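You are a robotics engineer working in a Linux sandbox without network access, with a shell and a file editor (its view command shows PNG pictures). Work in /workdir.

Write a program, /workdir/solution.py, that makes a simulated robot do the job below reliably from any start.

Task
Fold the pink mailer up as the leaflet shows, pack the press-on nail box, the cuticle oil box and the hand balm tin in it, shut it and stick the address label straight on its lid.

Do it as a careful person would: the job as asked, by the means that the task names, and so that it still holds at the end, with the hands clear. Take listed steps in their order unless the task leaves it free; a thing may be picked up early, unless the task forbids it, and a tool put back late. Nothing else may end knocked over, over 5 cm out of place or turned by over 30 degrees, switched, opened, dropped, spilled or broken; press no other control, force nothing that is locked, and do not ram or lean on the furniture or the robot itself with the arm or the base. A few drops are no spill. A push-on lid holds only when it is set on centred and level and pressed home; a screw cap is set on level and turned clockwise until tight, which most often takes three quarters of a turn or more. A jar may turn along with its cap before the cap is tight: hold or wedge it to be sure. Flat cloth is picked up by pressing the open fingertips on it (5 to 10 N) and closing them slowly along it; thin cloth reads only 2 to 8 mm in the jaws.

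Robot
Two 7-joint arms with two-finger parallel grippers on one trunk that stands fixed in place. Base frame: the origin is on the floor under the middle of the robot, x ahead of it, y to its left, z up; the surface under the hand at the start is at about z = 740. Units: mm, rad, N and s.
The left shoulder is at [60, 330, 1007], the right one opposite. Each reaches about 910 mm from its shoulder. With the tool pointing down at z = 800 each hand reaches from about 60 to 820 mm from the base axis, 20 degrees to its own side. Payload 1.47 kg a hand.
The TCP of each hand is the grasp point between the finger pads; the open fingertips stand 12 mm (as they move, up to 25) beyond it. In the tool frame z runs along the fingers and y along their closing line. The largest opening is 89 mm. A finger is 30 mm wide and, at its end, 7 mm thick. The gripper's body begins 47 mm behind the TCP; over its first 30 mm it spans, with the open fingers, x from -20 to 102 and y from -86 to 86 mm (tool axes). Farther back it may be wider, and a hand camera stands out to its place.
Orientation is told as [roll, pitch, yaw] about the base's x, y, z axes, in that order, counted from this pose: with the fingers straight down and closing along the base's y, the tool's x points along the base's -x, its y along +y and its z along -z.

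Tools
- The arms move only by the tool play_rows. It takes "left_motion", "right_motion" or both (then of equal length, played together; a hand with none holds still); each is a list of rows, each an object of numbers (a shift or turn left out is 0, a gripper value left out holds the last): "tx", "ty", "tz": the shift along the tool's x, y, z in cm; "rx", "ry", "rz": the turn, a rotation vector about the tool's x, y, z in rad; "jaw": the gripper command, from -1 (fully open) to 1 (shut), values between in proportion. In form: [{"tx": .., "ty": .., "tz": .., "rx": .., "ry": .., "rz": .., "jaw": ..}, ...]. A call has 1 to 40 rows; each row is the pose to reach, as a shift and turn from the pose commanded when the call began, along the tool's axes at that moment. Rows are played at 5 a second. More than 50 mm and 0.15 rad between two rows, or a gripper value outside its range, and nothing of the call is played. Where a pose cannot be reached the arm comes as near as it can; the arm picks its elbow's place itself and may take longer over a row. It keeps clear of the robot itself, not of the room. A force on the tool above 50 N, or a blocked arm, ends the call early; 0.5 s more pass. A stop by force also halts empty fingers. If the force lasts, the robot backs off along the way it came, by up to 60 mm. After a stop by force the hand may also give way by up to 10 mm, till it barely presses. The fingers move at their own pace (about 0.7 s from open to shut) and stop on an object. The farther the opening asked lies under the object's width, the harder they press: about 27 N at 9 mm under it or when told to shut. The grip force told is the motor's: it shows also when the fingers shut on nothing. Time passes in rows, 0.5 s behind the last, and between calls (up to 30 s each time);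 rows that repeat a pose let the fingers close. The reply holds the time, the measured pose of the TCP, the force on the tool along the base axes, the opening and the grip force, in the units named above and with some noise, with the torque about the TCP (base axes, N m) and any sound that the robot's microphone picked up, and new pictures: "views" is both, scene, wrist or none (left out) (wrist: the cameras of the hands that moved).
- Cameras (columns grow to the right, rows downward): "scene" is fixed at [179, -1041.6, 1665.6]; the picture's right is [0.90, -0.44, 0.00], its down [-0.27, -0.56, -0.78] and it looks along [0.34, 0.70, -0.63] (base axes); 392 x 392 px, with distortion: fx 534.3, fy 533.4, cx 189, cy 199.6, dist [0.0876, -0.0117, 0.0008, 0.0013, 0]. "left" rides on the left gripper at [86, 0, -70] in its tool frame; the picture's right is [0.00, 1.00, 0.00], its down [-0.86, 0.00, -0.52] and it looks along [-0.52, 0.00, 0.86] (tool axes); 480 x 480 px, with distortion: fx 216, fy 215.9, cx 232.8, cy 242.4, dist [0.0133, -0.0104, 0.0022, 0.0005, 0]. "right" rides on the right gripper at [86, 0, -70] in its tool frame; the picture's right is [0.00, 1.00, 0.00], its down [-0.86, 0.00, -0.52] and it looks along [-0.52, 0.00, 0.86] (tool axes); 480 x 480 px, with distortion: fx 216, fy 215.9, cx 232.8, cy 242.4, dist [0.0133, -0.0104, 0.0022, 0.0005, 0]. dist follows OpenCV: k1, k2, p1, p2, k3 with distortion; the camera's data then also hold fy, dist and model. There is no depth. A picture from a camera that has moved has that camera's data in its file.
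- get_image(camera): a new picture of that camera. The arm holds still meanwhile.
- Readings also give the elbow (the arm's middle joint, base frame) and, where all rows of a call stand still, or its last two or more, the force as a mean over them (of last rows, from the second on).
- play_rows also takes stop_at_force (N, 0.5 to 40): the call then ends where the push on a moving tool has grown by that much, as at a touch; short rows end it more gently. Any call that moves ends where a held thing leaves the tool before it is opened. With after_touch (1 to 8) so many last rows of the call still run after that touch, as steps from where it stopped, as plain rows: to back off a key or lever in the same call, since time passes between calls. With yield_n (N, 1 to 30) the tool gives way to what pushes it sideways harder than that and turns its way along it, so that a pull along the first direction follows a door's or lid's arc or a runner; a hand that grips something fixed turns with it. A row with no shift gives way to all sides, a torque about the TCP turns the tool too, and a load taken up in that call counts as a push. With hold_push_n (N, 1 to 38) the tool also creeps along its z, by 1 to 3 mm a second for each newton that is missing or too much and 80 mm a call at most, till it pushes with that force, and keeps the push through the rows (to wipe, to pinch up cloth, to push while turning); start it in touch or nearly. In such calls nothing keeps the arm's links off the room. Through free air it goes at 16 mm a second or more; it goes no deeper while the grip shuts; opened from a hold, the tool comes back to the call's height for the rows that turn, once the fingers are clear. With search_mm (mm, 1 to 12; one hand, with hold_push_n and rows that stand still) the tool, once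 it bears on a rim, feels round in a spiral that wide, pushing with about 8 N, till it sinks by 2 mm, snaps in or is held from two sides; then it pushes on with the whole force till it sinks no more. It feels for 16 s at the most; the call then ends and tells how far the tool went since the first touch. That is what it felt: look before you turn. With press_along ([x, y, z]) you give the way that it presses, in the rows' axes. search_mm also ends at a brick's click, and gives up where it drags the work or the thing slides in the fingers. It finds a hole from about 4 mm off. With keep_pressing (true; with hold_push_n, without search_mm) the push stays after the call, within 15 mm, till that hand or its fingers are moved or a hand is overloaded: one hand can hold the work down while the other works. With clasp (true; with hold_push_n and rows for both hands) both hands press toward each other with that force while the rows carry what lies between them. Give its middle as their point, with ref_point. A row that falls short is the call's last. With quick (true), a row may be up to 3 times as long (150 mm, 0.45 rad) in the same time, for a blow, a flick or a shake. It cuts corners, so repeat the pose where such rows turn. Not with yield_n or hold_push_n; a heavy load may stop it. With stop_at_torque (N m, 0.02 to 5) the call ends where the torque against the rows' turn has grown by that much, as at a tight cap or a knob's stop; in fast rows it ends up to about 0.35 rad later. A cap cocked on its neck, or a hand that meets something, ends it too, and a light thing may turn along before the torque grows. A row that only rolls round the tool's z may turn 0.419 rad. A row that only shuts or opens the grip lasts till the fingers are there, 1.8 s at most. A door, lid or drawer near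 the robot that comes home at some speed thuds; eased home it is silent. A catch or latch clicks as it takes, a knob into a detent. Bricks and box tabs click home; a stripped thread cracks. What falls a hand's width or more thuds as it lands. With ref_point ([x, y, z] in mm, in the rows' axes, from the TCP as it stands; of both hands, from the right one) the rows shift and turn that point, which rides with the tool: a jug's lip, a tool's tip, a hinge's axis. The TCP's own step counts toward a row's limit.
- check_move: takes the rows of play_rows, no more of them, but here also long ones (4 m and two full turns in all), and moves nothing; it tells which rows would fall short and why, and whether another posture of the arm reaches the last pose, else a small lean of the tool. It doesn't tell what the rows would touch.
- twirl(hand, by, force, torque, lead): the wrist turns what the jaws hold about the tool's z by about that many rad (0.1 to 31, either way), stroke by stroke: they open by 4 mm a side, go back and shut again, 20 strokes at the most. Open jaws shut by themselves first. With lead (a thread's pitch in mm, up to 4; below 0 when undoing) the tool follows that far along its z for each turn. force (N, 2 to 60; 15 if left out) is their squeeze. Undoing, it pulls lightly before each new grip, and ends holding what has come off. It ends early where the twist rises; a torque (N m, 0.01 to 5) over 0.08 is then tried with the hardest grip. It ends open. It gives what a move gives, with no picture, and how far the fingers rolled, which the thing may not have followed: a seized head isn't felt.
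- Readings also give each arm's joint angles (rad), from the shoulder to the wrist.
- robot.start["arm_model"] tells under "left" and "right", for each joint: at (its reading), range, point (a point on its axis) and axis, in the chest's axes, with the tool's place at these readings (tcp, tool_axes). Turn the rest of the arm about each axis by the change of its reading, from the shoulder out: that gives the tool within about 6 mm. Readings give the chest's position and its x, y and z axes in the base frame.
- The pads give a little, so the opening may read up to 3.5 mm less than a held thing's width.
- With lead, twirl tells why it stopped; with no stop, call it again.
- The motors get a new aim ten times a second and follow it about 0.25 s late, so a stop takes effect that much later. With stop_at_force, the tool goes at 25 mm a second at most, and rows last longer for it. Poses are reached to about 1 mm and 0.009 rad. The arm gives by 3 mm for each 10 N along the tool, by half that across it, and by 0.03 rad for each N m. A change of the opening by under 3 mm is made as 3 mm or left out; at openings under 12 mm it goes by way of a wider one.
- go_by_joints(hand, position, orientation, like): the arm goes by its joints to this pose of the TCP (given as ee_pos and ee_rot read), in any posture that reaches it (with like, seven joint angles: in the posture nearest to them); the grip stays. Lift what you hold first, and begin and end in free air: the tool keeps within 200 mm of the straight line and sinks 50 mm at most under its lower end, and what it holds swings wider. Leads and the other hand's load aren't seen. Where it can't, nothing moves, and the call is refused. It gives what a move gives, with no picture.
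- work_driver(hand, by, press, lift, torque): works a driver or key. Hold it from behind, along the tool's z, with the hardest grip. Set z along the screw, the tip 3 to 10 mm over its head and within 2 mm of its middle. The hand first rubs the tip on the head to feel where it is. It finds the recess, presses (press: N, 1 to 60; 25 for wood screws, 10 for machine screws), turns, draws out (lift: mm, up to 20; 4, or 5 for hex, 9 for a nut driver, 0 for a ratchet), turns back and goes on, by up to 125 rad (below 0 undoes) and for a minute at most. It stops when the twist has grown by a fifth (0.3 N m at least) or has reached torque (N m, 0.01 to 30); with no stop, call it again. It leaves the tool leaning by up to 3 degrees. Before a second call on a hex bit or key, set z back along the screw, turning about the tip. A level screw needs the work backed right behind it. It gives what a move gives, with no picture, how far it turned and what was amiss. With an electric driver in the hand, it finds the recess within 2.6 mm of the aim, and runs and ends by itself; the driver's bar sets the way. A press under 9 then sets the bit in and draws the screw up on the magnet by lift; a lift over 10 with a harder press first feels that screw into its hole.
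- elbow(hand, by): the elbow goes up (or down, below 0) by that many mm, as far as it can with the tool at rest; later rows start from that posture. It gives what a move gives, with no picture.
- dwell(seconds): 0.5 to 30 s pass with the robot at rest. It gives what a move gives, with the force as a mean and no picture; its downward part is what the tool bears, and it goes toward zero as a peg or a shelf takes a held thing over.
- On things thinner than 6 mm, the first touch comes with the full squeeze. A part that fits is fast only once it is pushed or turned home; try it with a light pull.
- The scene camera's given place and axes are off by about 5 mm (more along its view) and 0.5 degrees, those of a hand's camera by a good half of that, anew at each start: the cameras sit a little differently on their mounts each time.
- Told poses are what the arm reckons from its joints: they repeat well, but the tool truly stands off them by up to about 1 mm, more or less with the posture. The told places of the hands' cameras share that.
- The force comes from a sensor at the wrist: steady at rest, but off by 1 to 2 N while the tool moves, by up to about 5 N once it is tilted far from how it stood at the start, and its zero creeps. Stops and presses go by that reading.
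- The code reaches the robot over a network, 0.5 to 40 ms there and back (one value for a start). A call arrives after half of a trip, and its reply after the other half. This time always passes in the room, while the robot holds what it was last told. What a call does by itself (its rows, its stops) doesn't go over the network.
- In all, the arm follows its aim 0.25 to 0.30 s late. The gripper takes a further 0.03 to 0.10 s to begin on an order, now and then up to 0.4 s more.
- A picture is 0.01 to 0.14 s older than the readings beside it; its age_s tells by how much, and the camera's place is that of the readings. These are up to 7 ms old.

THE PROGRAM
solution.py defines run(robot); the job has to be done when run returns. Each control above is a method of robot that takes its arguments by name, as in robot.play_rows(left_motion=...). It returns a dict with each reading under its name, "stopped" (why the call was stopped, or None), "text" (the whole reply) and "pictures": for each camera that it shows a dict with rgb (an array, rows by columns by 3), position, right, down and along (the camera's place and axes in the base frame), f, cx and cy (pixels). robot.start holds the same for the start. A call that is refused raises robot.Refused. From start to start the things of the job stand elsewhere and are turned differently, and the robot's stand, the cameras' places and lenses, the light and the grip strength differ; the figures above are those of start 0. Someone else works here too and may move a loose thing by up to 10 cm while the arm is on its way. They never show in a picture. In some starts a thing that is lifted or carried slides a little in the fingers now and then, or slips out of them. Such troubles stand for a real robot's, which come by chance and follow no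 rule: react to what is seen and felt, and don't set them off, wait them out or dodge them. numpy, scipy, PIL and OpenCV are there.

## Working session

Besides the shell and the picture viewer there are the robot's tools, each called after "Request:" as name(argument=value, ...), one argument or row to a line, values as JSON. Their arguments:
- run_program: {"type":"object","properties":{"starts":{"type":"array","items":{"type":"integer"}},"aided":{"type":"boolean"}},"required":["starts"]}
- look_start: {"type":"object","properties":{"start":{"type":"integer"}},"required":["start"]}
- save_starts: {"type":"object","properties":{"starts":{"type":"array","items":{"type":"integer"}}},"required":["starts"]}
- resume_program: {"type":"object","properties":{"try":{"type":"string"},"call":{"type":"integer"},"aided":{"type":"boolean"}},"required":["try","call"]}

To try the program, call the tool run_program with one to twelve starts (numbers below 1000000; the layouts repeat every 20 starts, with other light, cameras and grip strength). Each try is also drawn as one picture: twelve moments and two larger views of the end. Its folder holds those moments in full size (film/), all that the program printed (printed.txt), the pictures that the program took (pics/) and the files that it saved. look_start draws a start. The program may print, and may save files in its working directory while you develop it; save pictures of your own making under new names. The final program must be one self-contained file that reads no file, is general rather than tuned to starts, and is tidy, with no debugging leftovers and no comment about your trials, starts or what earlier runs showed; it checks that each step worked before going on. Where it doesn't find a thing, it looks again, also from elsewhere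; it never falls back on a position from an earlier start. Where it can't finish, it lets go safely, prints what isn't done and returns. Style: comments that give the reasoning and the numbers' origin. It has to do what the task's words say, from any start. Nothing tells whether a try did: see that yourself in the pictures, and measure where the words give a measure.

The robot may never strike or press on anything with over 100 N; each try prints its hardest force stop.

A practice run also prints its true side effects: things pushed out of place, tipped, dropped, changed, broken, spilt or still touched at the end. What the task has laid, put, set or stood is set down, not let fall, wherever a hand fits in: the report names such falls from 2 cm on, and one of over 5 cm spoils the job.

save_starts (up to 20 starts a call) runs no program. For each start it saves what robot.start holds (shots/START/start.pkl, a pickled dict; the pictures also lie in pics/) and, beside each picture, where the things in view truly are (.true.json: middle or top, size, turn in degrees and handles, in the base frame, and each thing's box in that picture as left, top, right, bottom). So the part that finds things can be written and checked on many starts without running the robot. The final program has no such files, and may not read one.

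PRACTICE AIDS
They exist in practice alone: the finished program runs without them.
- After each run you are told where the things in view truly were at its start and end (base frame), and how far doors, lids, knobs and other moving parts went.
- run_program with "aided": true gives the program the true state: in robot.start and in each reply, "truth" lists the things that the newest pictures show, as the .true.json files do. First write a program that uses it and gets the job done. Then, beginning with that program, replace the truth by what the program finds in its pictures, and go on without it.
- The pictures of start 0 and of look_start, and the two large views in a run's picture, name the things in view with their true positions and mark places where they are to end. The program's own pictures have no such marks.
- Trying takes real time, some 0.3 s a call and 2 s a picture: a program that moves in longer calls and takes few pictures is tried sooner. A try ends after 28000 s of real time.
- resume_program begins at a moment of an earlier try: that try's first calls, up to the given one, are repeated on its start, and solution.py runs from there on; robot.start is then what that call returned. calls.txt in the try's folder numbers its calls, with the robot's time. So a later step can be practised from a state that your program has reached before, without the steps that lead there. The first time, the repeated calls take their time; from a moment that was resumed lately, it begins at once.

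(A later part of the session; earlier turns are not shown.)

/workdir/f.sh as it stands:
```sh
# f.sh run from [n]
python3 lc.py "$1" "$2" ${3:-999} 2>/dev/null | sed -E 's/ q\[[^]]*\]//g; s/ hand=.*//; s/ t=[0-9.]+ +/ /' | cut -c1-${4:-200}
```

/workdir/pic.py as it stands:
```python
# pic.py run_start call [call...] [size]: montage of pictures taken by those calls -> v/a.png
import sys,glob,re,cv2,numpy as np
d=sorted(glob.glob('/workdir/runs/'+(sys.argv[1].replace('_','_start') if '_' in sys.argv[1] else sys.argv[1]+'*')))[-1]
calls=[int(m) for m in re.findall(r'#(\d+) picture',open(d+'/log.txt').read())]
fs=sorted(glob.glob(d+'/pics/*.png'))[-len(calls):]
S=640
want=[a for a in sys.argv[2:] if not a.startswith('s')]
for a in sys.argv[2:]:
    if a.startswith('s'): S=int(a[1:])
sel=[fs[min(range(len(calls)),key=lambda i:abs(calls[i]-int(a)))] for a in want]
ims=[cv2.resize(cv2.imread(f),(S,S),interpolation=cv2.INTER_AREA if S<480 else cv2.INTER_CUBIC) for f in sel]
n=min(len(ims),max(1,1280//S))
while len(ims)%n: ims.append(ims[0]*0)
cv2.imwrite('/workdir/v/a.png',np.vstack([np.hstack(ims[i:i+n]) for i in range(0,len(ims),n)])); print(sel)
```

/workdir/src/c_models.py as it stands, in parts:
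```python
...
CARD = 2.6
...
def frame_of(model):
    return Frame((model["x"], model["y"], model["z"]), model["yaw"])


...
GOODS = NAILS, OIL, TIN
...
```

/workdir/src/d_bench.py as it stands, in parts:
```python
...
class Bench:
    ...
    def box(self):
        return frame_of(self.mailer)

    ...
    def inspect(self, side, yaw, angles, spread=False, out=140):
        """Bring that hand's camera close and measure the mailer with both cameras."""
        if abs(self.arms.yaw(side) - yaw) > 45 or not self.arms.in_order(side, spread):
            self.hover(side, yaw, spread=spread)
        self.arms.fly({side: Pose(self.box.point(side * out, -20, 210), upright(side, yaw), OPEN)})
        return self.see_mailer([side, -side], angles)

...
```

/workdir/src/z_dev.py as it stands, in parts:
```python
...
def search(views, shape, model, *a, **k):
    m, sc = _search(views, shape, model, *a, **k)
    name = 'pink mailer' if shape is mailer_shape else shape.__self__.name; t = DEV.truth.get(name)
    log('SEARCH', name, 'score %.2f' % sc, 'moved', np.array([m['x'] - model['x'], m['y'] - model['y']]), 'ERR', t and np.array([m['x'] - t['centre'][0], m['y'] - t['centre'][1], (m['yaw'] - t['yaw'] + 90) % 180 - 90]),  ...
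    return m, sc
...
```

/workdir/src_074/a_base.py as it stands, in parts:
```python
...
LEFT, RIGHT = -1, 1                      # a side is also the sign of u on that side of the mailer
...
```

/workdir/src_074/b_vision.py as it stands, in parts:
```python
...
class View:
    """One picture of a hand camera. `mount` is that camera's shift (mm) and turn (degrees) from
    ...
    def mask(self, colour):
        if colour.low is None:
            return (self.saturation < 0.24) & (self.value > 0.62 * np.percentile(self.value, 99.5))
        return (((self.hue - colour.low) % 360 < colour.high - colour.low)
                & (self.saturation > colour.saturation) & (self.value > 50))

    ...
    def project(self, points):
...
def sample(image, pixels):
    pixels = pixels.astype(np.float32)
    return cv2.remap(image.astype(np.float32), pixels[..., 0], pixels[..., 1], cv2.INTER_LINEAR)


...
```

```bash
cd /workdir; grep -n -E "put_in|pack_goods.*inspect|picture|SEARCH|TROUBLE|FIT hand" runs/078_start101/log.txt | awk -F: '$1>560' | cut -c1-170 | sed -n 14,42p
```

```text
610:#221 picture left
611:SEARCH hand balm tin score 0.00 moved [-39. -39.] ERR [233.1 257.1  70. ] ([496.0, -194.0, 752.0], 0)
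612:FIT hand balm tin agree 0 like 0.0  x=729.1 y=63.1 yaw=0.0 ERR [233.1 257.1  70. ] 
616:#223 picture left
617:SEARCH hand balm tin score 0.23 moved [  33. -141.] ERR [305.1 155.1  70. ] ([496.0, -194.0, 752.0], 0)
618:FIT hand balm tin agree 0 like 0.0  x=801.1 y=-38.9 yaw=0.0 ERR [305.1 155.1  70. ] 
622:#225 picture left
623:SEARCH hand balm tin score 0.22 moved [183. -27.] ERR [455.1 269.1  70. ] ([496.0, -194.0, 752.0], 0)
624:FIT hand balm tin agree 0 like 0.0  x=951.1 y=75.1 yaw=0.0 ERR [455.1 269.1  70. ] 
625:TROUBLE the hand balm tin was not found
626:#226 picture left
627:#227 picture right
637:#231 picture left
638:#232 picture right
639:#233 picture left
640:#234 picture right
643:#235 pack_goods:1279/inspect:735/hover:729/fly:235 t=419.4  l1  
646:#236 pack_goods:1279/inspect:735/hover:730/turn:261 t=424.9 go_by_joints  hand=left position=[464.6478729897512, 135.43143124326434, 994.8955227031031] like=[0.447932
649:#237 pack_goods:1279/inspect:736/fly:235 t=426.3  l4  
652:#238 picture left
653:#239 picture right
661:#242 picture left
662:SEARCH hand balm tin score 0.00 moved [-39. -39.] ERR [233.1 257.1  70. ] ([496.0, -194.0, 752.0], 0)
663:FIT hand balm tin agree 0 like 0.0  x=729.1 y=63.1 yaw=0.0 ERR [233.1 257.1  70. ] 
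667:#244 picture left
668:SEARCH hand balm tin score 0.22 moved [183. -27.] ERR [455.1 269.1  70. ] ([496.0, -194.0, 752.0], 0)
669:FIT hand balm tin agree 0 like 0.0  x=951.1 y=75.1 yaw=0.0 ERR [455.1 269.1  70. ] 
673:#246 picture left
674:SEARCH hand balm tin score 0.22 moved [183. -27.] ERR [455.1 269.1  70. ] ([496.0, -194.0, 752.0], 0)
```

```bash
cd /workdir; sh f.sh 078_101 "#205" 16 200; python3 pic.py 078_101 217 218 s640
```

```text
SEARCH hand balm tin score 0.79 moved [3. 3.] ERR [  3.2   0.8 -85. ] ([765.0, 102.0, 749.0], 0)
FIT hand balm tin agree 68 like 0.95  x=768.1 y=102.1 yaw=0.4 ERR [  3.1   0.1 -84.6] 
#206 pick:1220/fly l2   |l[768 99 799] F[0 -1 2] w64.0/0 |r[475 -390 950] F[0 -1 0] w88.9/0 T L=-5.7 RBE=89.5 RFE=89.5 RIW=91.3 ROW=89.5 RWT=88.0 (496 -154 741 -90 0)
#207 pick:1221 l1 stop_at_force=5  |l[763 102 763] F[0 -1 1] w64.0/0
#208 pick:1223/grip l5   |l[764 102 765] F[0 -1 3] w49.1/18
#209 put_in:1242 l2   |l[763 107 793] F[0 -1 0] w49.1/18
#210 put_in:1243/fly l7   |l[486 104 798] F[0 -1 0] w49.1/18 T LBE=89.5 LFE=89.5 LIW=95.0 LOW=89.5 LWT=84.3
FIT pink mailer agree 570 like 0.95  x=497.3 y=-154.3 yaw=-90.2 ERR [ 1.3 -0.3 -0.2]
#212 put_in:1246 l9   |l[495 -200 807] F[0 -1 2] w49.1/18 T BW=89.3 FW=89.3
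#213 put_in:1249 l1 stop_at_force=3 !! stopped in row 1 (left hand): touch |l[496 -196 768] F[0 -1 1] w49.1/9 T L=-5.6 (497 -154 741 -90 0)
#214 put_in:1251/grip l4   |l[494 -195 768] F[0 -1 1] w55.9/0
#215 put_in:1252 l2   |l[490 -196 854] F[0 0 1] w55.9/0
#216 pack_goods:1294/inspect/fly l5   |l[478 -14 950] F[0 -1 1] w88.9/0
FIT pink mailer agree 675 like 0.98 [0.98, 0.97] x=497.0 y=-154.4 yaw=-90.0 back=89.5 lid=-6.7 ERR [-0.  -0.4  0. ]
#219 pack_goods:1283/hover/fly l4   |l[467 136 994] F[0 0 0] w88.9/0
#220 locate:1207/fly l8   |l[762 102 876] F[0 -1 1] w80.1/0
['/workdir/runs/078_start101/pics/253_left.png', '/workdir/runs/078_start101/pics/254_right.png']
```

View /workdir/v/a.png

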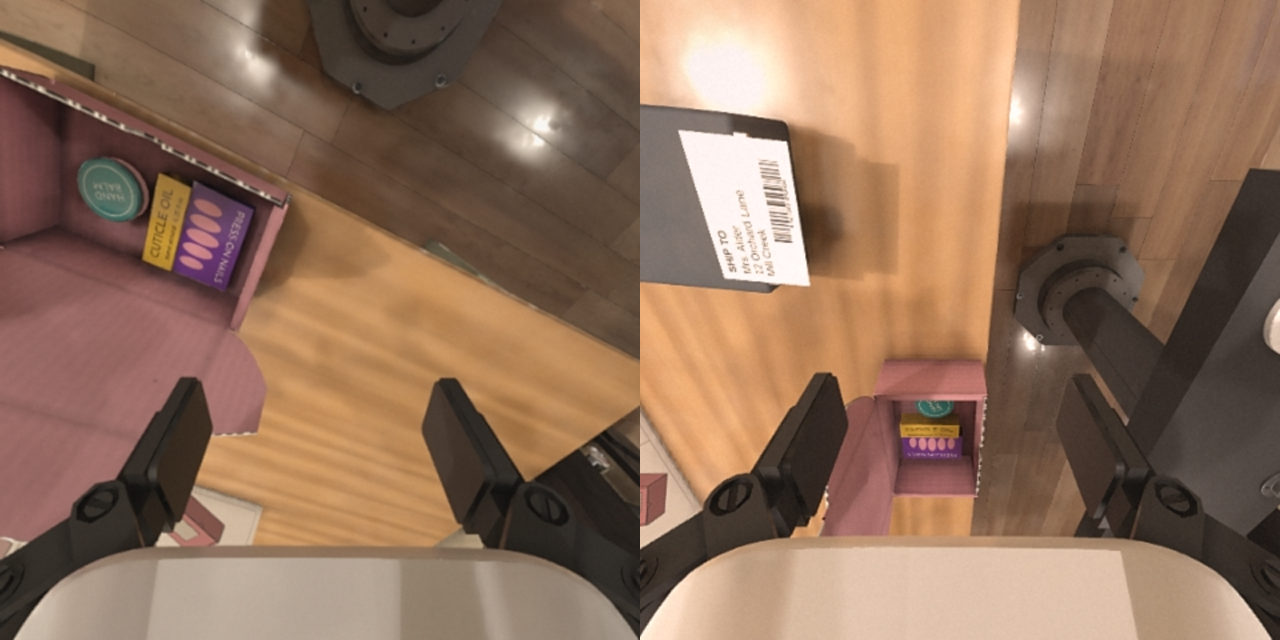

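```bash
cd /workdir; cat > t_packed.py <<'EOF'
import sys,glob,re,json,pickle
src=''.join(open(f).read() for f in sorted(glob.glob('/workdir/src/[a-y]_*.py'))); exec(src)
def load(d):
    log=open(d+'/log.txt').read(); calls=[(int(m),c) for m,c in re.findall(r'#(\d+) picture (\w+)',log)]
    fs=sorted(glob.glob(d+'/pics/*.png'))[-len(calls):]; return log,dict((c[0],(f,c[1])) for c,f in zip(calls,fs))
def view(f,mount):
    cam=json.load(open(f[:-4]+'.json')); cam['rgb']=cv2.imread(f)[...,::-1]; return View(cam,mount)
for d in sorted(sum([glob.glob('/workdir/runs/%s_*'%a) for a in sys.argv[1:]],[])):
    log,pics=load(d); fits=pickle.load(open(d+'/fits.pkl','rb')); S=pickle.load(open(d+'/states.pkl','rb'))
    if 8 not in S: continue
    st=pickle.loads(S[8])[2]; out=[]
    ms=list(re.finditer(r'pack_goods:\d+/inspect(:\d+)?/fly',log))[:4]
    for m in (ms[0],ms[-1]):
        j=m.end(); calls=[int(m) for m in re.findall(r'#(\d+) picture',log[j:])][:2]
        model=dict(st['mailer']); model.update({k:float(v) for k,v in re.findall(r' (\w+)=(-?[\d.]+)',re.search(r'FIT.*?ERR',log[j:]).group(0))})
        v=view(pics[calls[0]][0],st['mounts'][LEFT]); box=frame_of(model)
        for g in GOODS:
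            u,w=np.mgrid[-88:89,-56:57].reshape(2,-1)
            P=np.c_[u,w,np.full(len(u),CARD+g.height)]@box.R.T+box.origin
            out.append('/'.join('%.2f'%((sample(v.mask(g.colour._replace(saturation=g.colour.saturation*k)),v.project(P)[None])[0]>.5).sum()/(g.length*g.width)) for k in (1,.75,.5)))
        out.append('|')
    print(d[-3:],' '.join(out))
EOF
python3 t_packed.py 073 074 078
```

```text
t40 0.00/0.00/0.00 0.00/0.00/0.00 0.00/0.00/0.00 | 0.66/0.66/0.66 0.69/0.69/0.69 0.45/0.58/0.60 |
t47 0.00/0.00/0.00 0.00/0.00/0.00 0.00/0.00/0.00 | 0.74/0.75/0.75 0.96/0.96/0.96 0.66/0.74/0.76 |
t49 0.00/0.00/0.00 0.00/0.00/0.00 0.00/0.00/0.00 | 0.79/0.79/0.79 0.92/0.92/0.92 0.72/0.75/0.77 |
t50 0.00/0.00/0.00 0.00/0.00/0.00 0.00/0.00/0.00 | 0.71/0.71/0.71 0.87/0.87/0.87 0.64/0.73/0.74 |
t51 0.00/0.00/0.00 0.00/0.00/0.00 0.00/0.00/0.00 | 0.67/0.67/0.67 0.75/0.75/0.75 0.34/0.46/0.46 |
t52 0.00/0.00/0.00 0.00/0.00/0.00 0.00/0.00/0.00 | 0.70/0.70/0.70 0.69/0.69/0.69 0.00/0.00/0.00 |
t54 0.00/0.00/0.00 0.00/0.00/0.00 0.00/0.00/0.00 | 0.67/0.67/0.67 0.92/0.92/0.92 0.63/0.70/0.71 |
t55 0.00/0.00/0.00 0.00/0.00/0.00 0.00/0.00/0.00 | 0.73/0.74/0.74 0.99/0.99/0.99 0.75/0.77/0.78 |
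t57 0.00/0.00/0.00 0.00/0.00/0.00 0.00/0.00/0.00 | 0.76/0.77/0.77 0.96/0.96/0.96 0.73/0.76/0.78 |
t58 0.00/0.00/0.00 0.00/0.00/0.00 0.00/0.00/0.00 | 0.72/0.72/0.72 0.95/0.95/0.95 0.71/0.76/0.77 |
t62 0.00/0.00/0.00 0.00/0.00/0.00 0.00/0.00/0.00 | 0.73/0.74/0.74 0.98/0.98/0.98 0.70/0.74/0.75 |
t64 0.00/0.00/0.00 0.00/0.00/0.00 0.00/0.00/0.00 | 0.73/0.74/0.74 0.95/0.95/0.95 0.64/0.72/0.74 |
t65 0.00/0.00/0.00 0.00/0.00/0.00 0.00/0.00/0.00 | 0.69/0.69/0.69 0.93/0.93/0.93 0.73/0.77/0.77 |
t66 0.00/0.00/0.00 0.00/0.00/0.00 0.00/0.00/0.00 | 0.70/0.70/0.70 0.89/0.89/0.89 0.00/0.00/0.00 |
t70 0.00/0.00/0.00 0.00/0.00/0.00 0.00/0.00/0.00 | 0.76/0.77/0.77 0.94/0.94/0.94 0.00/0.00/0.00 |
t73 0.00/0.00/0.00 0.00/0.00/0.00 0.00/0.00/0.00 | 0.73/0.74/0.74 0.97/0.97/0.97 0.75/0.77/0.78 |
t79 0.00/0.00/0.00 0.00/0.00/0.00 0.00/0.00/0.00 | 0.69/0.69/0.69 0.91/0.91/0.91 0.47/0.60/0.64 |
t81 0.00/0.00/0.00 0.00/0.00/0.00 0.00/0.00/0.00 | 0.69/0.69/0.69 0.81/0.81/0.81 0.60/0.71/0.73 |
100 0.00/0.00/0.00 0.00/0.00/0.00 0.00/0.00/0.00 | 0.71/0.71/0.71 0.83/0.83/0.83 0.51/0.64/0.72 |
101 0.00/0.00/0.00 0.00/0.00/0.00 0.00/0.00/0.00 | 0.65/0.65/0.65 0.93/0.93/0.93 0.27/0.42/0.43 |
104 0.00/0.00/0.00 0.00/0.00/0.00 0.00/0.00/0.00 | 0.59/0.59/0.59 0.96/0.96/0.96 0.58/0.66/0.67 |
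t85 0.00/0.00/0.00 0.00/0.00/0.00 0.00/0.00/0.00 | 0.78/0.79/0.79 0.98/0.99/0.99 0.76/0.78/0.79 |
t87 0.00/0.00/0.00 0.00/0.00/0.00 0.00/0.00/0.00 | 0.74/0.74/0.74 0.93/0.93/0.93 0.67/0.75/0.77 |
t88 0.00/0.00/0.00 0.00/0.00/0.00 0.00/0.00/0.00 | 0.57/0.57/0.57 0.80/0.80/0.80 0.56/0.66/0.67 |
t90 0.00/0.00/0.00 0.00/0.00/0.00 0.00/0.00/0.00 | 0.67/0.67/0.67 0.69/0.69/0.69 0.51/0.64/0.67 |
t92 0.00/0.00/0.00 0.00/0.00/0.00 0.00/0.00/0.00 | 0.69/0.69/0.69 0.81/0.81/0.81 0.59/0.72/0.75 |
t96 0.00/0.00/0.00 0.00/0.00/0.00 0.00/0.00/0.00 | 0.73/0.73/0.73 0.92/0.92/0.92 0.72/0.76/0.77 |
t98 0.00/0.00/0.00 0.00/0.00/0.00 0.00/0.00/0.00 | 0.75/0.76/0.76 0.99/0.99/0.99 0.74/0.76/0.78 |
t99 0.00/0.00/0.00 0.00/0.00/0.00 0.00/0.00/0.00 | 0.63/0.63/0.63 0.95/0.95/0.95 0.48/0.54/0.55 |
```

```bash
cd /workdir; for r in runs/07[1348]_*; do awk -v r=$r '/==== STEP 8/{f=1} /==== STEP 9/{f=0} f&&/!!/&&!/touch/{print r, $0; getline; print "      ", $0}' $r/log.txt | sed -E 's/q\[[^]]*\]//g' | cut -c1-230; done; for r in runs/07[1348]_*; do awk -v r=$r '/==== STEP/{s=$3} /held thing left/{c[s]++} END{printf "%s ", substr(r,6); for(k in c) printf "%s:%d ",k,c[k]; print ""}' $r/log.txt; done | awk 'NF>1' | tr '\n' ';'
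```

```text
runs/071_start41 #169 pack_goods:1234/put_in:1196 t=333.3  l1 stop_at_force=3 !! stopped in row 1 (left hand): the force on the tool changed by as much as was asked; the commanded pose now lies on the row's line, as far along as t
             l [ 498 -120  770] F[0 0 0] w51.6/9  r [ 477 -390  949] F[0 0 0] w88.8/0 
runs/071_start41 #185 pack_goods:1234/put_in:1196 t=358.9  l1 stop_at_force=3 !! stopped in row 1 (left hand): the force on the tool changed by as much as was asked; the commanded pose now lies on the row's line, as far along as t
             l [ 498 -178  773] F[0 0 0] w25.6/9  r [ 477 -390  949] F[0 0 0] w88.8/0 
runs/071_start41 #204 pack_goods:1234/put_in:1196 t=387.2  l1 stop_at_force=3 !! stopped in row 1 (left hand): the force on the tool changed by as much as was asked; the commanded pose now lies on the row's line, as far along as t
             l [ 496 -200  771] F[0 0 0] w48.8/18  r [ 477 -390  949] F[0 0 0] w88.8/0 
runs/071_start44 #171 pack_goods:1234/put_in:1196 t=316.6  l1 stop_at_force=3 !! stopped in row 1 (left hand): the force on the tool changed by as much as was asked; the commanded pose now lies on the row's line, as far along as t
             l [ 448 -135  770] F[0 0 0] w51.3/8  r [ 428 -405  951] F[1 0 0] w88.7/0 
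runs/071_start44 #187 pack_goods:1234/put_in:1196 t=338.8  l1 stop_at_force=3 !! stopped in row 1 (left hand): the force on the tool changed by as much as was asked; the commanded pose now lies on the row's line, as far along as t
             l [ 451 -193  773] F[0 0 0] w25.5/9  r [ 428 -405  951] F[ 0  0 -1] w88.7/0 
runs/071_start44 #207 pack_goods:1234/put_in:1196 t=369.7  l1 stop_at_force=3 !! stopped in row 1 (left hand): the force on the tool changed by as much as was asked; the commanded pose now lies on the row's line, as far along as t
             l [ 447 -215  770] F[0 0 0] w49.6/16  r [ 428 -404  951] F[0 0 0] w88.7/0 
runs/071_start45 #168 pack_goods:1234/put_in:1196 t=319.1  l1 stop_at_force=3 !! stopped in row 1 (left hand): the force on the tool changed by as much as was asked; the commanded pose now lies on the row's line, as far along as t
             l [445 -25 769] F[0 0 0] w51.6/8  r [ 426 -295  950] F[0 0 0] w88.8/0 
runs/071_start45 #181 pack_goods:1234/put_in:1190/fly:235 t=339.9  l21  !! stopped in row 17 (left hand): the held thing left the tool; the commanded pose is now the measured one
             l [470 246 799] F[0 0 0] w21.6/0  r [ 426 -295  950] F[0 0 0] w88.8/0 
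runs/071_start45 #198 pack_goods:1234/put_in:1196 t=367.0  l1 stop_at_force=3 !! stopped in row 1 (left hand): the force on the tool changed by as much as was asked; the commanded pose now lies on the row's line, as far along as t
             l [447 -81 771] F[0 0 0] w25.6/9  r [ 426 -295  950] F[0 0 0] w88.8/0 
runs/071_start45 #218 pack_goods:1234/put_in:1196 t=398.7  l1 stop_at_force=3 !! stopped in row 1 (left hand): the force on the tool changed by as much as was asked; the commanded pose now lies on the row's line, as far along as t
             l [ 444 -107  770] F[0 0 0] w50.1/18  r [ 426 -295  950] F[1 0 0] w88.8/0 
runs/071_start46 #169 pack_goods:1234/put_in:1196 t=323.5  l1 stop_at_force=3 !! stopped in row 1 (left hand): the force on the tool changed by as much as was asked; the commanded pose now lies on the row's line, as far along as t
             l [450 -31 769] F[0 0 0] w51.4/8  r [ 431 -300  949] F[0 0 0] w88.5/0 
runs/071_start46 #185 pack_goods:1234/put_in:1196 t=345.6  l1 stop_at_force=3 !! stopped in row 1 (left hand): the force on the tool changed by as much as was asked; the commanded pose now lies on the row's line, as far along as t
             l [450 -92 770] F[0 0 0] w25.9/8  r [ 431 -300  949] F[0 0 0] w88.5/0 
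runs/071_start46 #205 pack_goods:1234/put_in:1196 t=376.8  l1 stop_at_force=3 !! stopped in row 1 (left hand): the force on the tool changed by as much as was asked; the commanded pose now lies on the row's line, as far along as t
             l [ 448 -113  769] F[0 0 0] w49.7/20  r [ 431 -300  949] F[0 0 0] w88.5/0 
runs/071_start47 #228 pack_goods:1231/pick:1168 t=407.6  l1 stop_at_force=5 !! stopped in row 1 (left hand): the force on the tool changed by as much as was asked; the commanded pose now lies on the row's line, as far along as the
             l [446 340 778] F[-1  0  1] w65.9/0  r [ 432 -260  950] F[0 0 0] w89.0/0 
runs/071_start47 #245 pack_goods:1234/put_in:1196 t=434.6  l1 stop_at_force=3 !! stopped in row 1 (left hand): the force on the tool changed by as much as was asked; the commanded pose now lies on the row's line, as far along as t
             l [452  10 770] F[0 0 0] w51.5/9  r [ 432 -260  950] F[0 0 0] w89.0/0 
runs/071_start47 #261 pack_goods:1234/put_in:1196 t=458.7  l1 stop_at_force=3 !! stopped in row 1 (left hand): the force on the tool changed by as much as was asked; the commanded pose now lies on the row's line, as far along as t
             l [454 -47 773] F[0 0 0] w25.6/10  r [ 432 -260  950] F[0 0 0] w89.0/0 
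runs/071_start47 #281 pack_goods:1234/put_in:1196 t=486.6  l1 stop_at_force=3 !! stopped in row 1 (left hand): the force on the tool changed by as much as was asked; the commanded pose now lies on the row's line, as far along as t
             l [452 -72 768] F[0 0 0] w49.6/19  r [ 432 -260  950] F[ 0 -1  0] w89.0/0 
runs/071_start49 #171 pack_goods:1234/put_in:1196 t=325.4  l1 stop_at_force=3 !! stopped in row 1 (left hand): the force on the tool changed by as much as was asked; the commanded pose now lies on the row's line, as far along as t
             l [450 -94 770] F[0 0 0] w51.3/8  r [ 432 -365  950] F[0 0 0] w88.7/0 
runs/071_start49 #187 pack_goods:1234/put_in:1196 t=348.9  l1 stop_at_force=3 !! stopped in row 1 (left hand): the force on the tool changed by as much as was asked; the commanded pose now lies on the row's line, as far along as t
             l [ 452 -154  771] F[0 0 0] w25.5/11  r [ 432 -365  950] F[0 0 0] w88.7/0 
runs/071_start49 #206 pack_goods:1234/put_in:1196 t=376.8  l1 stop_at_force=3 !! stopped in row 1 (left hand): the force on the tool changed by as much as was asked; the commanded pose now lies on the row's line, as far along as t
             l [ 450 -176  770] F[0 0 0] w48.7/18  r [ 432 -365  950] F[0 0 0] w88.7/0 
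runs/071_start56 #169 pack_goods:1234/put_in:1196 t=322.7  l1 stop_at_force=3 !! stopped in row 1 (left hand): the force on the tool changed by as much as was asked; the commanded pose now lies on the row's line, as far along as t
             l [420  47 770] F[0 0 0] w51.6/9  r [ 402 -220  950] F[0 0 0] w88.8/0 
runs/071_start56 #185 pack_goods:1234/put_in:1196 t=344.9  l1 stop_at_force=3 !! stopped in row 1 (left hand): the force on the tool changed by as much as was asked; the commanded pose now lies on the row's line, as far along as t
             l [423 -10 772] F[0 0 0] w25.6/9  r [ 402 -220  950] F[1 0 0] w88.8/0 
runs/071_start56 #205 pack_goods:1234/put_in:1196 t=372.3  l1 stop_at_force=3 !! stopped in row 1 (left hand): the force on the tool changed by as much as was asked; the commanded pose now lies on the row's line, as far along as t
             l [421 -32 771] F[0 0 0] w49.2/19  r [ 402 -220  950] F[0 0 0] w88.8/0 
runs/073_start40 #176 pack_goods:1262/put_in:1224/_split:1661 t=325.3  l1 stop_at_force=3 !! stopped in row 1 (left hand): the force on the tool changed by as much as was asked; the commanded pose now lies on the row's line, as fa
             l [451 -79 769] F[0 0 1] w51.7/6  r [ 432 -350  949] F[-1  1  0] w88.8/0 
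runs/073_start40 #192 pack_goods:1262/put_in:1224/_split:1661 t=348.9  l1 stop_at_force=3 !! stopped in row 1 (left hand): the force on the tool changed by as much as was asked; the commanded pose now lies on the row's line, as fa
             l [ 451 -138  771] F[0 0 1] w25.6/7  r [ 432 -350  949] F[-1  1  0] w88.8/0 
runs/073_start40 #211 pack_goods:1262/put_in:1224/_split:1661 t=375.7  l1 stop_at_force=3 !! stopped in row 1 (left hand): the force on the tool changed by as much as was asked; the commanded pose now lies on the row's line, as fa
             l [ 448 -155  769] F[0 0 1] w49.6/19  r [ 431 -350  949] F[-1  0  0] w88.8/0 
runs/073_start47 #173 pack_goods:1262/put_in:1224/_split:1661 t=337.4  l1 stop_at_force=3 !! stopped in row 1 (left hand): the force on the tool changed by as much as was asked; the commanded pose now lies on the row's line, as fa
             l [451   8 770] F[0 0 0] w51.5/8  r [ 432 -260  950] F[0 0 0] w89.0/0 
runs/073_start47 #189 pack_goods:1262/put_in:1224/_split:1661 t=360.5  l1 stop_at_force=3 !! stopped in row 1 (left hand): the force on the tool changed by as much as was asked; the commanded pose now lies on the row's line, as fa
             l [453 -50 772] F[0 0 0] w25.6/10  r [ 432 -260  950] F[0 0 0] w89.0/0 
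runs/073_start47 #209 pack_goods:1262/put_in:1224/_split:1661 t=389.7  l1 stop_at_force=3 !! stopped in row 1 (left hand): the force on the tool changed by as much as was asked; the commanded pose now lies on the row's line, as fa
             l [451 -68 771] F[0 0 0] w49.9/18  r [ 432 -260  950] F[0 0 0] w89.0/0 
runs/073_start49 #176 pack_goods:1262/put_in:1224/_split:1661 t=329.6  l1 stop_at_force=3 !! stopped in row 1 (left hand): the force on the tool changed by as much as was asked; the commanded pose now lies on the row's line, as fa
             l [450 -95 770] F[0 0 0] w51.3/9  r [ 432 -365  950] F[0 0 0] w88.7/0 
runs/073_start49 #192 pack_goods:1262/put_in:1224/_split:1661 t=351.2  l1 stop_at_force=3 !! stopped in row 1 (left hand): the force on the tool changed by as much as was asked; the commanded pose now lies on the row's line, as fa
             l [ 452 -153  773] F[0 0 0] w25.5/11  r [ 432 -365  950] F[0 0 0] w88.7/0 
runs/073_start49 #211 pack_goods:1262/put_in:1224/_split:1661 t=380.2  l1 stop_at_force=3 !! stopped in row 1 (left hand): the force on the tool changed by as much as was asked; the commanded pose now lies on the row's line, as fa
             l [ 451 -174  768] F[0 0 0] w48.7/18  r [ 432 -365  950] F[0 0 0] w88.7/0 
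runs/073_start50 #186 pack_goods:1262/put_in:1224/_split:1661 t=351.6  l1 stop_at_force=3 !! stopped in row 1 (left hand): the force on the tool changed by as much as was asked; the commanded pose now lies on the row's line, as fa
             l [ 499 -120  770] F[0 1 0] w51.2/12  r [ 476 -391  950] F[ 0  0 -1] w88.8/0 
runs/073_start50 #202 pack_goods:1262/put_in:1224/_split:1661 t=374.8  l1 stop_at_force=3 !! stopped in row 1 (left hand): the force on the tool changed by as much as was asked; the commanded pose now lies on the row's line, as fa
             l [ 498 -179  771] F[0 0 0] w25.6/13  r [ 476 -391  950] F[ 0  0 -1] w88.8/0 
runs/073_start50 #221 pack_goods:1262/put_in:1224/_split:1661 t=402.8  l1 stop_at_force=3 !! stopped in row 1 (left hand): the force on the tool changed by as much as was asked; the commanded pose now lies on the row's line, as fa
             l [ 497 -197  770] F[0 0 0] w49.6/18  r [ 476 -391  950] F[0 0 0] w88.8/0 
runs/073_start51 #174 pack_goods:1262/put_in:1224/_split:1661 t=331.0  l1 stop_at_force=3 !! stopped in row 1 (left hand): the force on the tool changed by as much as was asked; the commanded pose now lies on the row's line, as fa
             l [446 -76 770] F[0 0 0] w51.2/8  r [ 428 -345  951] F[0 0 1] w88.8/0 
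runs/073_start51 #190 pack_goods:1262/put_in:1224/_split:1661 t=352.6  l1 stop_at_force=3 !! stopped in row 1 (left hand): the force on the tool changed by as much as was asked; the commanded pose now lies on the row's line, as fa
             l [ 448 -135  773] F[0 0 0] w25.6/9  r [ 428 -345  951] F[0 0 0] w88.8/0 
runs/073_start51 #216 pack_goods:1262/put_in:1224/_split:1661 t=394.7  l1 stop_at_force=3 !! stopped in row 1 (left hand): the force on the tool changed by as much as was asked; the commanded pose now lies on the row's line, as fa
             l [ 447 -153  771] F[0 0 0] w49.6/18  r [ 428 -345  951] F[0 0 0] w88.8/0 
runs/073_start52 #174 pack_goods:1262/put_in:1218/fly:235 t=339.0  l20  !! stopped in row 9 (left hand): the held thing left the tool; the commanded pose is now the measured one
             l [486 180 798] F[0 0 1] w48.1/0  r [ 431 -345  950] F[0 0 0] w88.7/0 
runs/073_start52 #204 pack_goods:1262/put_in:1224/_split:1661 t=387.2  l1 stop_at_force=3 !! stopped in row 1 (left hand): the force on the tool changed by as much as was asked; the commanded pose now lies on the row's line, as fa
             l [451 -74 770] F[0 0 1] w51.3/9  r [ 431 -345  950] F[0 0 0] w88.7/0 
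runs/073_start52 #220 pack_goods:1262/put_in:1224/_split:1661 t=413.1  l1 stop_at_force=3 !! stopped in row 1 (left hand): the force on the tool changed by as much as was asked; the commanded pose now lies on the row's line, as fa
             l [ 451 -134  772] F[0 0 1] w25.5/10  r [ 431 -345  950] F[0 0 0] w88.7/0 
runs/073_start52 #241 pack_goods:1262/put_in:1224/_split:1661 t=445.5  l1 stop_at_force=3 !! stopped in row 1 (left hand): the force on the tool changed by as much as was asked; the commanded pose now lies on the row's line, as fa
             l [ 451 -152  770] F[0 0 0] w49.3/19  r [ 431 -345  950] F[0 0 0] w88.7/0 
runs/073_start54 #174 pack_goods:1262/put_in:1224/_split:1661 t=333.2  l1 stop_at_force=3 !! stopped in row 1 (left hand): the force on the tool changed by as much as was asked; the commanded pose now lies on the row's line, as fa
             l [452 -25 771] F[1 0 1] w51.7/8  r [ 431 -295  950] F[0 0 0] w88.7/0 
runs/073_start54 #190 pack_goods:1262/put_in:1224/_split:1661 t=360.5  l1 stop_at_force=3 !! stopped in row 1 (left hand): the force on the tool changed by as much as was asked; the commanded pose now lies on the row's line, as fa
             l [451 -84 772] F[1 0 1] w25.6/10  r [ 431 -295  950] F[0 0 0] w88.7/0 
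runs/073_start54 #209 pack_goods:1262/put_in:1224/_split:1661 t=390.1  l1 stop_at_force=3 !! stopped in row 1 (left hand): the force on the tool changed by as much as was asked; the commanded pose now lies on the row's line, as fa
             l [ 451 -102  770] F[1 0 1] w50.0/18  r [ 431 -295  950] F[0 0 0] w88.7/0 
runs/073_start55 #173 pack_goods:1262/put_in:1224/_split:1661 t=338.2  l1 stop_at_force=3 !! stopped in row 1 (left hand): the force on the tool changed by as much as was asked; the commanded pose now lies on the row's line, as fa
             l [453  -4 770] F[0 0 0] w51.6/9  r [ 431 -275  950] F[0 0 0] w88.8/0 
runs/073_start55 #189 pack_goods:1262/put_in:1224/_split:1661 t=360.3  l1 stop_at_force=3 !! stopped in row 1 (left hand): the force on the tool changed by as much as was asked; the commanded pose now lies on the row's line, as fa
             l [455 -62 773] F[-1  1  1] w25.6/10  r [ 431 -275  950] F[0 0 0] w88.8/0 
runs/073_start55 #209 pack_goods:1262/put_in:1224/_split:1661 t=392.2  l1 stop_at_force=3 !! stopped in row 1 (left hand): the force on the tool changed by as much as was asked; the commanded pose now lies on the row's line, as fa
< truncated lines 96-133 >
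...ar along as t
             l [ 450 -108  770] F[-1  0  0] w49.6/18  r [ 431 -301  951] F[0 0 0] w88.8/0 
runs/074_start70 #171 pack_goods:1264/put_in:1220/fly:235 t=326.9  l7  !! stopped in row 7 (left hand): the held thing left the tool; the commanded pose is now the measured one
             l [487 104 797] F[0 0 0] w48.0/0  r [ 477 -390  950] F[ 0 -1  0] w88.8/0 
runs/074_start70 #188 pack_goods:1264/put_in:1226 t=346.1  l1 stop_at_force=3 !! stopped in row 1 (left hand): the force on the tool changed by as much as was asked; the commanded pose now lies on the row's line, as far along as t
             l [ 499 -123  770] F[0 0 0] w51.6/9  r [ 477 -390  950] F[ 0 -1  0] w88.8/0 
runs/074_start70 #204 pack_goods:1264/put_in:1226 t=368.8  l1 stop_at_force=3 !! stopped in row 1 (left hand): the force on the tool changed by as much as was asked; the commanded pose now lies on the row's line, as far along as t
             l [ 500 -182  770] F[0 0 1] w25.7/9  r [ 477 -390  950] F[ 0 -1  0] w88.8/0 
runs/074_start70 #225 pack_goods:1264/put_in:1226 t=402.0  l1 stop_at_force=3 !! stopped in row 1 (left hand): the force on the tool changed by as much as was asked; the commanded pose now lies on the row's line, as far along as t
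             l [ 498 -200  771] F[0 0 0] w49.7/18  r [ 477 -390  950] F[ 0 -1  0] w88.8/0 
runs/074_start73 #176 pack_goods:1264/put_in:1226 t=344.1  l1 stop_at_force=3 !! stopped in row 1 (left hand): the force on the tool changed by as much as was asked; the commanded pose now lies on the row's line, as far along as t
             l [454  56 770] F[0 0 0] w51.1/9  r [ 433 -216  951] F[0 0 0] w88.8/0 
runs/074_start73 #192 pack_goods:1264/put_in:1226 t=367.0  l1 stop_at_force=3 !! stopped in row 1 (left hand): the force on the tool changed by as much as was asked; the commanded pose now lies on the row's line, as far along as t
             l [456  -6 771] F[0 0 0] w25.6/9  r [ 433 -216  951] F[0 0 0] w88.8/0 
runs/074_start73 #212 pack_goods:1264/put_in:1226 t=396.4  l1 stop_at_force=3 !! stopped in row 1 (left hand): the force on the tool changed by as much as was asked; the commanded pose now lies on the row's line, as far along as t
             l [454 -21 770] F[0 0 1] w49.9/18  r [ 433 -216  951] F[0 0 0] w88.8/0 
runs/074_start79 #177 pack_goods:1264/put_in:1226 t=330.9  l1 stop_at_force=3 !! stopped in row 1 (left hand): the force on the tool changed by as much as was asked; the commanded pose now lies on the row's line, as far along as t
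             l [ 408 -120  770] F[0 0 1] w51.3/13  r [ 386 -390  950] F[0 1 0] w88.7/0 
runs/074_start79 #193 pack_goods:1264/put_in:1226 t=358.3  l1 stop_at_force=3 !! stopped in row 1 (left hand): the force on the tool changed by as much as was asked; the commanded pose now lies on the row's line, as far along as t
             l [ 407 -180  773] F[1 0 1] w25.5/12  r [ 386 -390  950] F[-1  1  1] w88.7/0 
runs/074_start79 #214 pack_goods:1264/put_in:1226 t=392.0  l1 stop_at_force=3 !! stopped in row 1 (left hand): the force on the tool changed by as much as was asked; the commanded pose now lies on the row's line, as far along as t
             l [ 405 -195  771] F[0 0 1] w49.3/18  r [ 386 -390  950] F[0 1 1] w88.7/0 
runs/074_start81 #174 pack_goods:1264/put_in:1226 t=333.8  l1 stop_at_force=3 !! stopped in row 1 (left hand): the force on the tool changed by as much as was asked; the commanded pose now lies on the row's line, as far along as t
             l [ 496 -121  770] F[1 0 0] w51.3/12  r [ 477 -390  950] F[-1  0  0] w88.7/0 
runs/074_start81 #190 pack_goods:1264/put_in:1226 t=358.4  l1 stop_at_force=3 !! stopped in row 1 (left hand): the force on the tool changed by as much as was asked; the commanded pose now lies on the row's line, as far along as t
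             l [ 496 -179  772] F[1 0 0] w25.5/13  r [ 477 -390  950] F[0 0 0] w88.7/0 
runs/074_start81 #209 pack_goods:1264/put_in:1226 t=386.8  l1 stop_at_force=3 !! stopped in row 1 (left hand): the force on the tool changed by as much as was asked; the commanded pose now lies on the row's line, as far along as t
             l [ 496 -198  770] F[ 1  0 -1] w48.7/18  r [ 477 -390  950] F[-1  0  0] w88.7/0 
runs/078_start100 #181 pack_goods:1287/put_in:1249 t=342.4  l1 stop_at_force=3 !! stopped in row 1 (left hand): the force on the tool changed by as much as was asked; the commanded pose now lies on the row's line, as far along as 
             l [452 -81 770] F[0 0 0] w51.4/11  r [ 432 -350  950] F[0 0 0] w88.9/0 
runs/078_start100 #197 pack_goods:1287/put_in:1249 t=363.0  l1 stop_at_force=3 !! stopped in row 1 (left hand): the force on the tool changed by as much as was asked; the commanded pose now lies on the row's line, as far along as 
             l [ 454 -140  773] F[0 0 0] w25.5/11  r [ 432 -350  950] F[0 0 0] w88.9/0 
runs/078_start100 #216 pack_goods:1287/put_in:1249 t=391.1  l1 stop_at_force=3 !! stopped in row 1 (left hand): the force on the tool changed by as much as was asked; the commanded pose now lies on the row's line, as far along as 
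             l [ 451 -156  769] F[0 0 0] w49.7/18  r [ 432 -350  950] F[0 0 0] w88.9/0 
runs/078_start101 #178 pack_goods:1287/put_in:1249 t=340.0  l1 stop_at_force=3 !! stopped in row 1 (left hand): the force on the tool changed by as much as was asked; the commanded pose now lies on the row's line, as far along as 
             l [ 497 -121  769] F[ 0 -1  1] w51.2/10  r [ 475 -390  950] F[ 0 -1  0] w88.9/0 
runs/078_start101 #194 pack_goods:1287/put_in:1249 t=365.5  l1 stop_at_force=3 !! stopped in row 1 (left hand): the force on the tool changed by as much as was asked; the commanded pose now lies on the row's line, as far along as 
             l [ 498 -179  773] F[ 0 -1  1] w25.5/11  r [ 475 -390  950] F[ 0 -1  0] w88.9/0 
runs/078_start101 #213 pack_goods:1287/put_in:1249 t=395.1  l1 stop_at_force=3 !! stopped in row 1 (left hand): the force on the tool changed by as much as was asked; the commanded pose now lies on the row's line, as far along as 
             l [ 496 -196  768] F[ 0 -1  1] w49.1/9  r [ 475 -390  950] F[ 0 -1  0] w88.9/0 
runs/078_start104 #183 pack_goods:1287/put_in:1249 t=337.5  l1 stop_at_force=3 !! stopped in row 1 (left hand): the force on the tool changed by as much as was asked; the commanded pose now lies on the row's line, as far along as 
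             l [ 446 -136  770] F[ 0  0 -1] w51.1/8  r [ 425 -405  950] F[0 0 0] w88.9/0 
runs/078_start104 #199 pack_goods:1287/put_in:1249 t=359.3  l1 stop_at_force=3 !! stopped in row 1 (left hand): the force on the tool changed by as much as was asked; the commanded pose now lies on the row's line, as far along as 
             l [ 448 -193  772] F[ 0 -1  0] w25.6/10  r [ 425 -405  950] F[0 0 0] w88.9/0 
runs/078_start104 #218 pack_goods:1287/put_in:1249 t=389.2  l1 stop_at_force=3 !! stopped in row 1 (left hand): the force on the tool changed by as much as was asked; the commanded pose now lies on the row's line, as far along as 
             l [ 445 -212  771] F[0 0 0] w49.7/18  r [ 425 -405  950] F[0 0 0] w88.9/0 
runs/078_start85 #179 pack_goods:1287/put_in:1249 t=345.3  l1 stop_at_force=3 !! stopped in row 1 (left hand): the force on the tool changed by as much as was asked; the commanded pose now lies on the row's line, as far along as t
             l [449 -27 770] F[0 0 1] w51.7/11  r [ 427 -295  950] F[0 0 0] w88.9/0 
runs/078_start85 #195 pack_goods:1287/put_in:1249 t=372.3  l1 stop_at_force=3 !! stopped in row 1 (left hand): the force on the tool changed by as much as was asked; the commanded pose now lies on the row's line, as far along as t
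             l [451 -85 774] F[0 0 0] w25.5/13  r [ 427 -295  950] F[0 0 0] w88.9/0 
runs/078_start85 #214 pack_goods:1287/put_in:1249 t=399.8  l1 stop_at_force=3 !! stopped in row 1 (left hand): the force on the tool changed by as much as was asked; the commanded pose now lies on the row's line, as far along as t
             l [ 449 -104  771] F[0 0 0] w49.9/18  r [ 427 -295  950] F[ 0 -1  0] w88.9/0 
runs/078_start87 #178 pack_goods:1287/put_in:1249 t=342.5  l1 stop_at_force=3 !! stopped in row 1 (left hand): the force on the tool changed by as much as was asked; the commanded pose now lies on the row's line, as far along as t
             l [448   7 770] F[0 0 0] w51.1/10  r [ 428 -261  950] F[0 0 0] w88.9/0 
runs/078_start87 #194 pack_goods:1287/put_in:1249 t=366.0  l1 stop_at_force=3 !! stopped in row 1 (left hand): the force on the tool changed by as much as was asked; the commanded pose now lies on the row's line, as far along as t
             l [449 -52 772] F[-1  0  0] w25.7/10  r [ 428 -261  950] F[0 0 0] w88.9/0 
runs/078_start87 #214 pack_goods:1287/put_in:1249 t=395.2  l1 stop_at_force=3 !! stopped in row 1 (left hand): the force on the tool changed by as much as was asked; the commanded pose now lies on the row's line, as far along as t
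             l [447 -70 770] F[0 0 0] w49.9/18  r [ 428 -261  950] F[0 0 0] w88.9/0 
runs/078_start88 #180 pack_goods:1287/put_in:1249 t=344.4  l1 stop_at_force=3 !! stopped in row 1 (left hand): the force on the tool changed by as much as was asked; the commanded pose now lies on the row's line, as far along as t
             l [451 -79 770] F[ 0 -1  0] w51.2/11  r [ 430 -350  950] F[0 0 0] w88.8/0 
runs/078_start88 #196 pack_goods:1287/put_in:1249 t=368.4  l1 stop_at_force=3 !! stopped in row 1 (left hand): the force on the tool changed by as much as was asked; the commanded pose now lies on the row's line, as far along as t
             l [ 452 -140  773] F[0 0 0] w25.6/13  r [ 430 -350  950] F[0 0 0] w88.8/0 
runs/078_start88 #217 pack_goods:1287/put_in:1249 t=402.1  l1 stop_at_force=3 !! stopped in row 1 (left hand): the force on the tool changed by as much as was asked; the commanded pose now lies on the row's line, as far along as t
             l [ 451 -157  771] F[0 0 1] w49.1/18  r [ 430 -350  950] F[0 0 0] w88.8/0 
runs/078_start90 #195 pack_goods:1287/put_in:1249 t=345.9  l1 stop_at_force=3 !! stopped in row 1 (left hand): the force on the tool changed by as much as was asked; the commanded pose now lies on the row's line, as far along as t
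             l [ 496 -120  770] F[0 0 0] w51.3/11  r [ 475 -390  950] F[0 0 0] w88.7/0 
runs/078_start90 #211 pack_goods:1287/put_in:1249 t=369.2  l1 stop_at_force=3 !! stopped in row 1 (left hand): the force on the tool changed by as much as was asked; the commanded pose now lies on the row's line, as far along as t
             l [ 496 -180  773] F[0 0 0] w25.5/13  r [ 475 -390  950] F[0 0 0] w88.7/0 
runs/078_start90 #230 pack_goods:1287/put_in:1249 t=397.8  l1 stop_at_force=3 !! stopped in row 1 (left hand): the force on the tool changed by as much as was asked; the commanded pose now lies on the row's line, as far along as t
             l [ 495 -197  770] F[0 0 0] w49.6/18  r [ 475 -390  950] F[0 0 0] w88.7/0 
runs/078_start92 #215 pack_goods:1287/put_in:1249 t=399.5  l1 stop_at_force=3 !! stopped in row 1 (left hand): the force on the tool changed by as much as was asked; the commanded pose now lies on the row's line, as far along as t
             l [452 -82 770] F[0 0 0] w51.3/12  r [ 432 -350  950] F[0 0 0] w88.8/0 
runs/078_start92 #244 pack_goods:1287/put_in:1249 t=444.6  l1 stop_at_force=3 !! stopped in row 1 (left hand): the force on the tool changed by as much as was asked; the commanded pose now lies on the row's line, as far along as t
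             l [ 454 -141  777] F[0 0 0] w25.7/14  r [ 432 -350  950] F[0 0 0] w88.8/0 
runs/078_start92 #264 pack_goods:1287/put_in:1249 t=475.6  l1 stop_at_force=3 !! stopped in row 1 (left hand): the force on the tool changed by as much as was asked; the commanded pose now lies on the row's line, as far along as t
             l [ 451 -160  770] F[0 0 0] w49.1/18  r [ 432 -350  950] F[0 0 0] w88.8/0 
runs/078_start96 #178 pack_goods:1287/put_in:1249 t=343.6  l1 stop_at_force=3 !! stopped in row 1 (left hand): the force on the tool changed by as much as was asked; the commanded pose now lies on the row's line, as far along as t
             l [426  49 769] F[0 0 0] w51.1/8  r [ 406 -221  950] F[0 0 0] w88.9/0 
runs/078_start96 #194 pack_goods:1287/put_in:1249 t=365.6  l1 stop_at_force=3 !! stopped in row 1 (left hand): the force on the tool changed by as much as was asked; the commanded pose now lies on the row's line, as far along as t
             l [427  -9 774] F[0 0 0] w25.6/9  r [ 406 -221  950] F[0 0 0] w88.9/0 
runs/078_start96 #213 pack_goods:1287/put_in:1249 t=393.7  l1 stop_at_force=3 !! stopped in row 1 (left hand): the force on the tool changed by as much as was asked; the commanded pose now lies on the row's line, as far along as t
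             l [425 -28 770] F[0 0 0] w49.3/18  r [ 406 -221  950] F[0 0 0] w88.9/0 
runs/078_start98 #180 pack_goods:1287/put_in:1249 t=341.4  l1 stop_at_force=3 !! stopped in row 1 (left hand): the force on the tool changed by as much as was asked; the commanded pose now lies on the row's line, as far along as t
             l [406 -26 770] F[0 0 0] w51.2/11  r [ 382 -295  951] F[0 0 0] w88.8/0 
runs/078_start98 #196 pack_goods:1287/put_in:1249 t=365.5  l1 stop_at_force=3 !! stopped in row 1 (left hand): the force on the tool changed by as much as was asked; the commanded pose now lies on the row's line, as far along as t
             l [406 -86 772] F[1 0 0] w25.5/11  r [ 382 -295  951] F[0 0 0] w88.8/0 
runs/078_start98 #216 pack_goods:1287/put_in:1249 t=395.4  l1 stop_at_force=3 !! stopped in row 1 (left hand): the force on the tool changed by as much as was asked; the commanded pose now lies on the row's line, as far along as t
             l [ 404 -103  771] F[0 0 1] w50.1/18  r [ 382 -295  951] F[0 0 0] w88.8/0 
runs/078_start99 #180 pack_goods:1287/put_in:1249 t=336.6  l1 stop_at_force=3 !! stopped in row 1 (left hand): the force on the tool changed by as much as was asked; the commanded pose now lies on the row's line, as far along as t
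             l [ 407 -117  769] F[0 1 0] w51.6/8  r [ 386 -385  950] F[0 0 0] w88.8/0 
runs/078_start99 #196 pack_goods:1287/put_in:1249 t=364.0  l1 stop_at_force=3 !! stopped in row 1 (left hand): the force on the tool changed by as much as was asked; the commanded pose now lies on the row's line, as far along as t
             l [ 409 -173  771] F[0 0 0] w25.7/8  r [ 386 -385  950] F[0 0 0] w88.8/0 
runs/078_start99 #217 pack_goods:1287/put_in:1249 t=397.0  l1 stop_at_force=3 !! stopped in row 1 (left hand): the force on the tool changed by as much as was asked; the commanded pose now lies on the row's line, as far along as t
             l [ 406 -193  770] F[0 0 0] w49.1/18  r [ 386 -385  950] F[0 0 0] w88.8/0 
071_start40 5:3 ;071_start45 8:1 ;071_start46 10:1 ;071_start47 10:1 ;073_start47 10:1 ;073_start52 8:1 ;074_start64 5:1 ;074_start65 10:1 ;074_start66 8:1 10:1 ;074_start70 8:1 ;074_start73 10:1 ;078_start87 10:3 ;078_start99 10:2 ;
```

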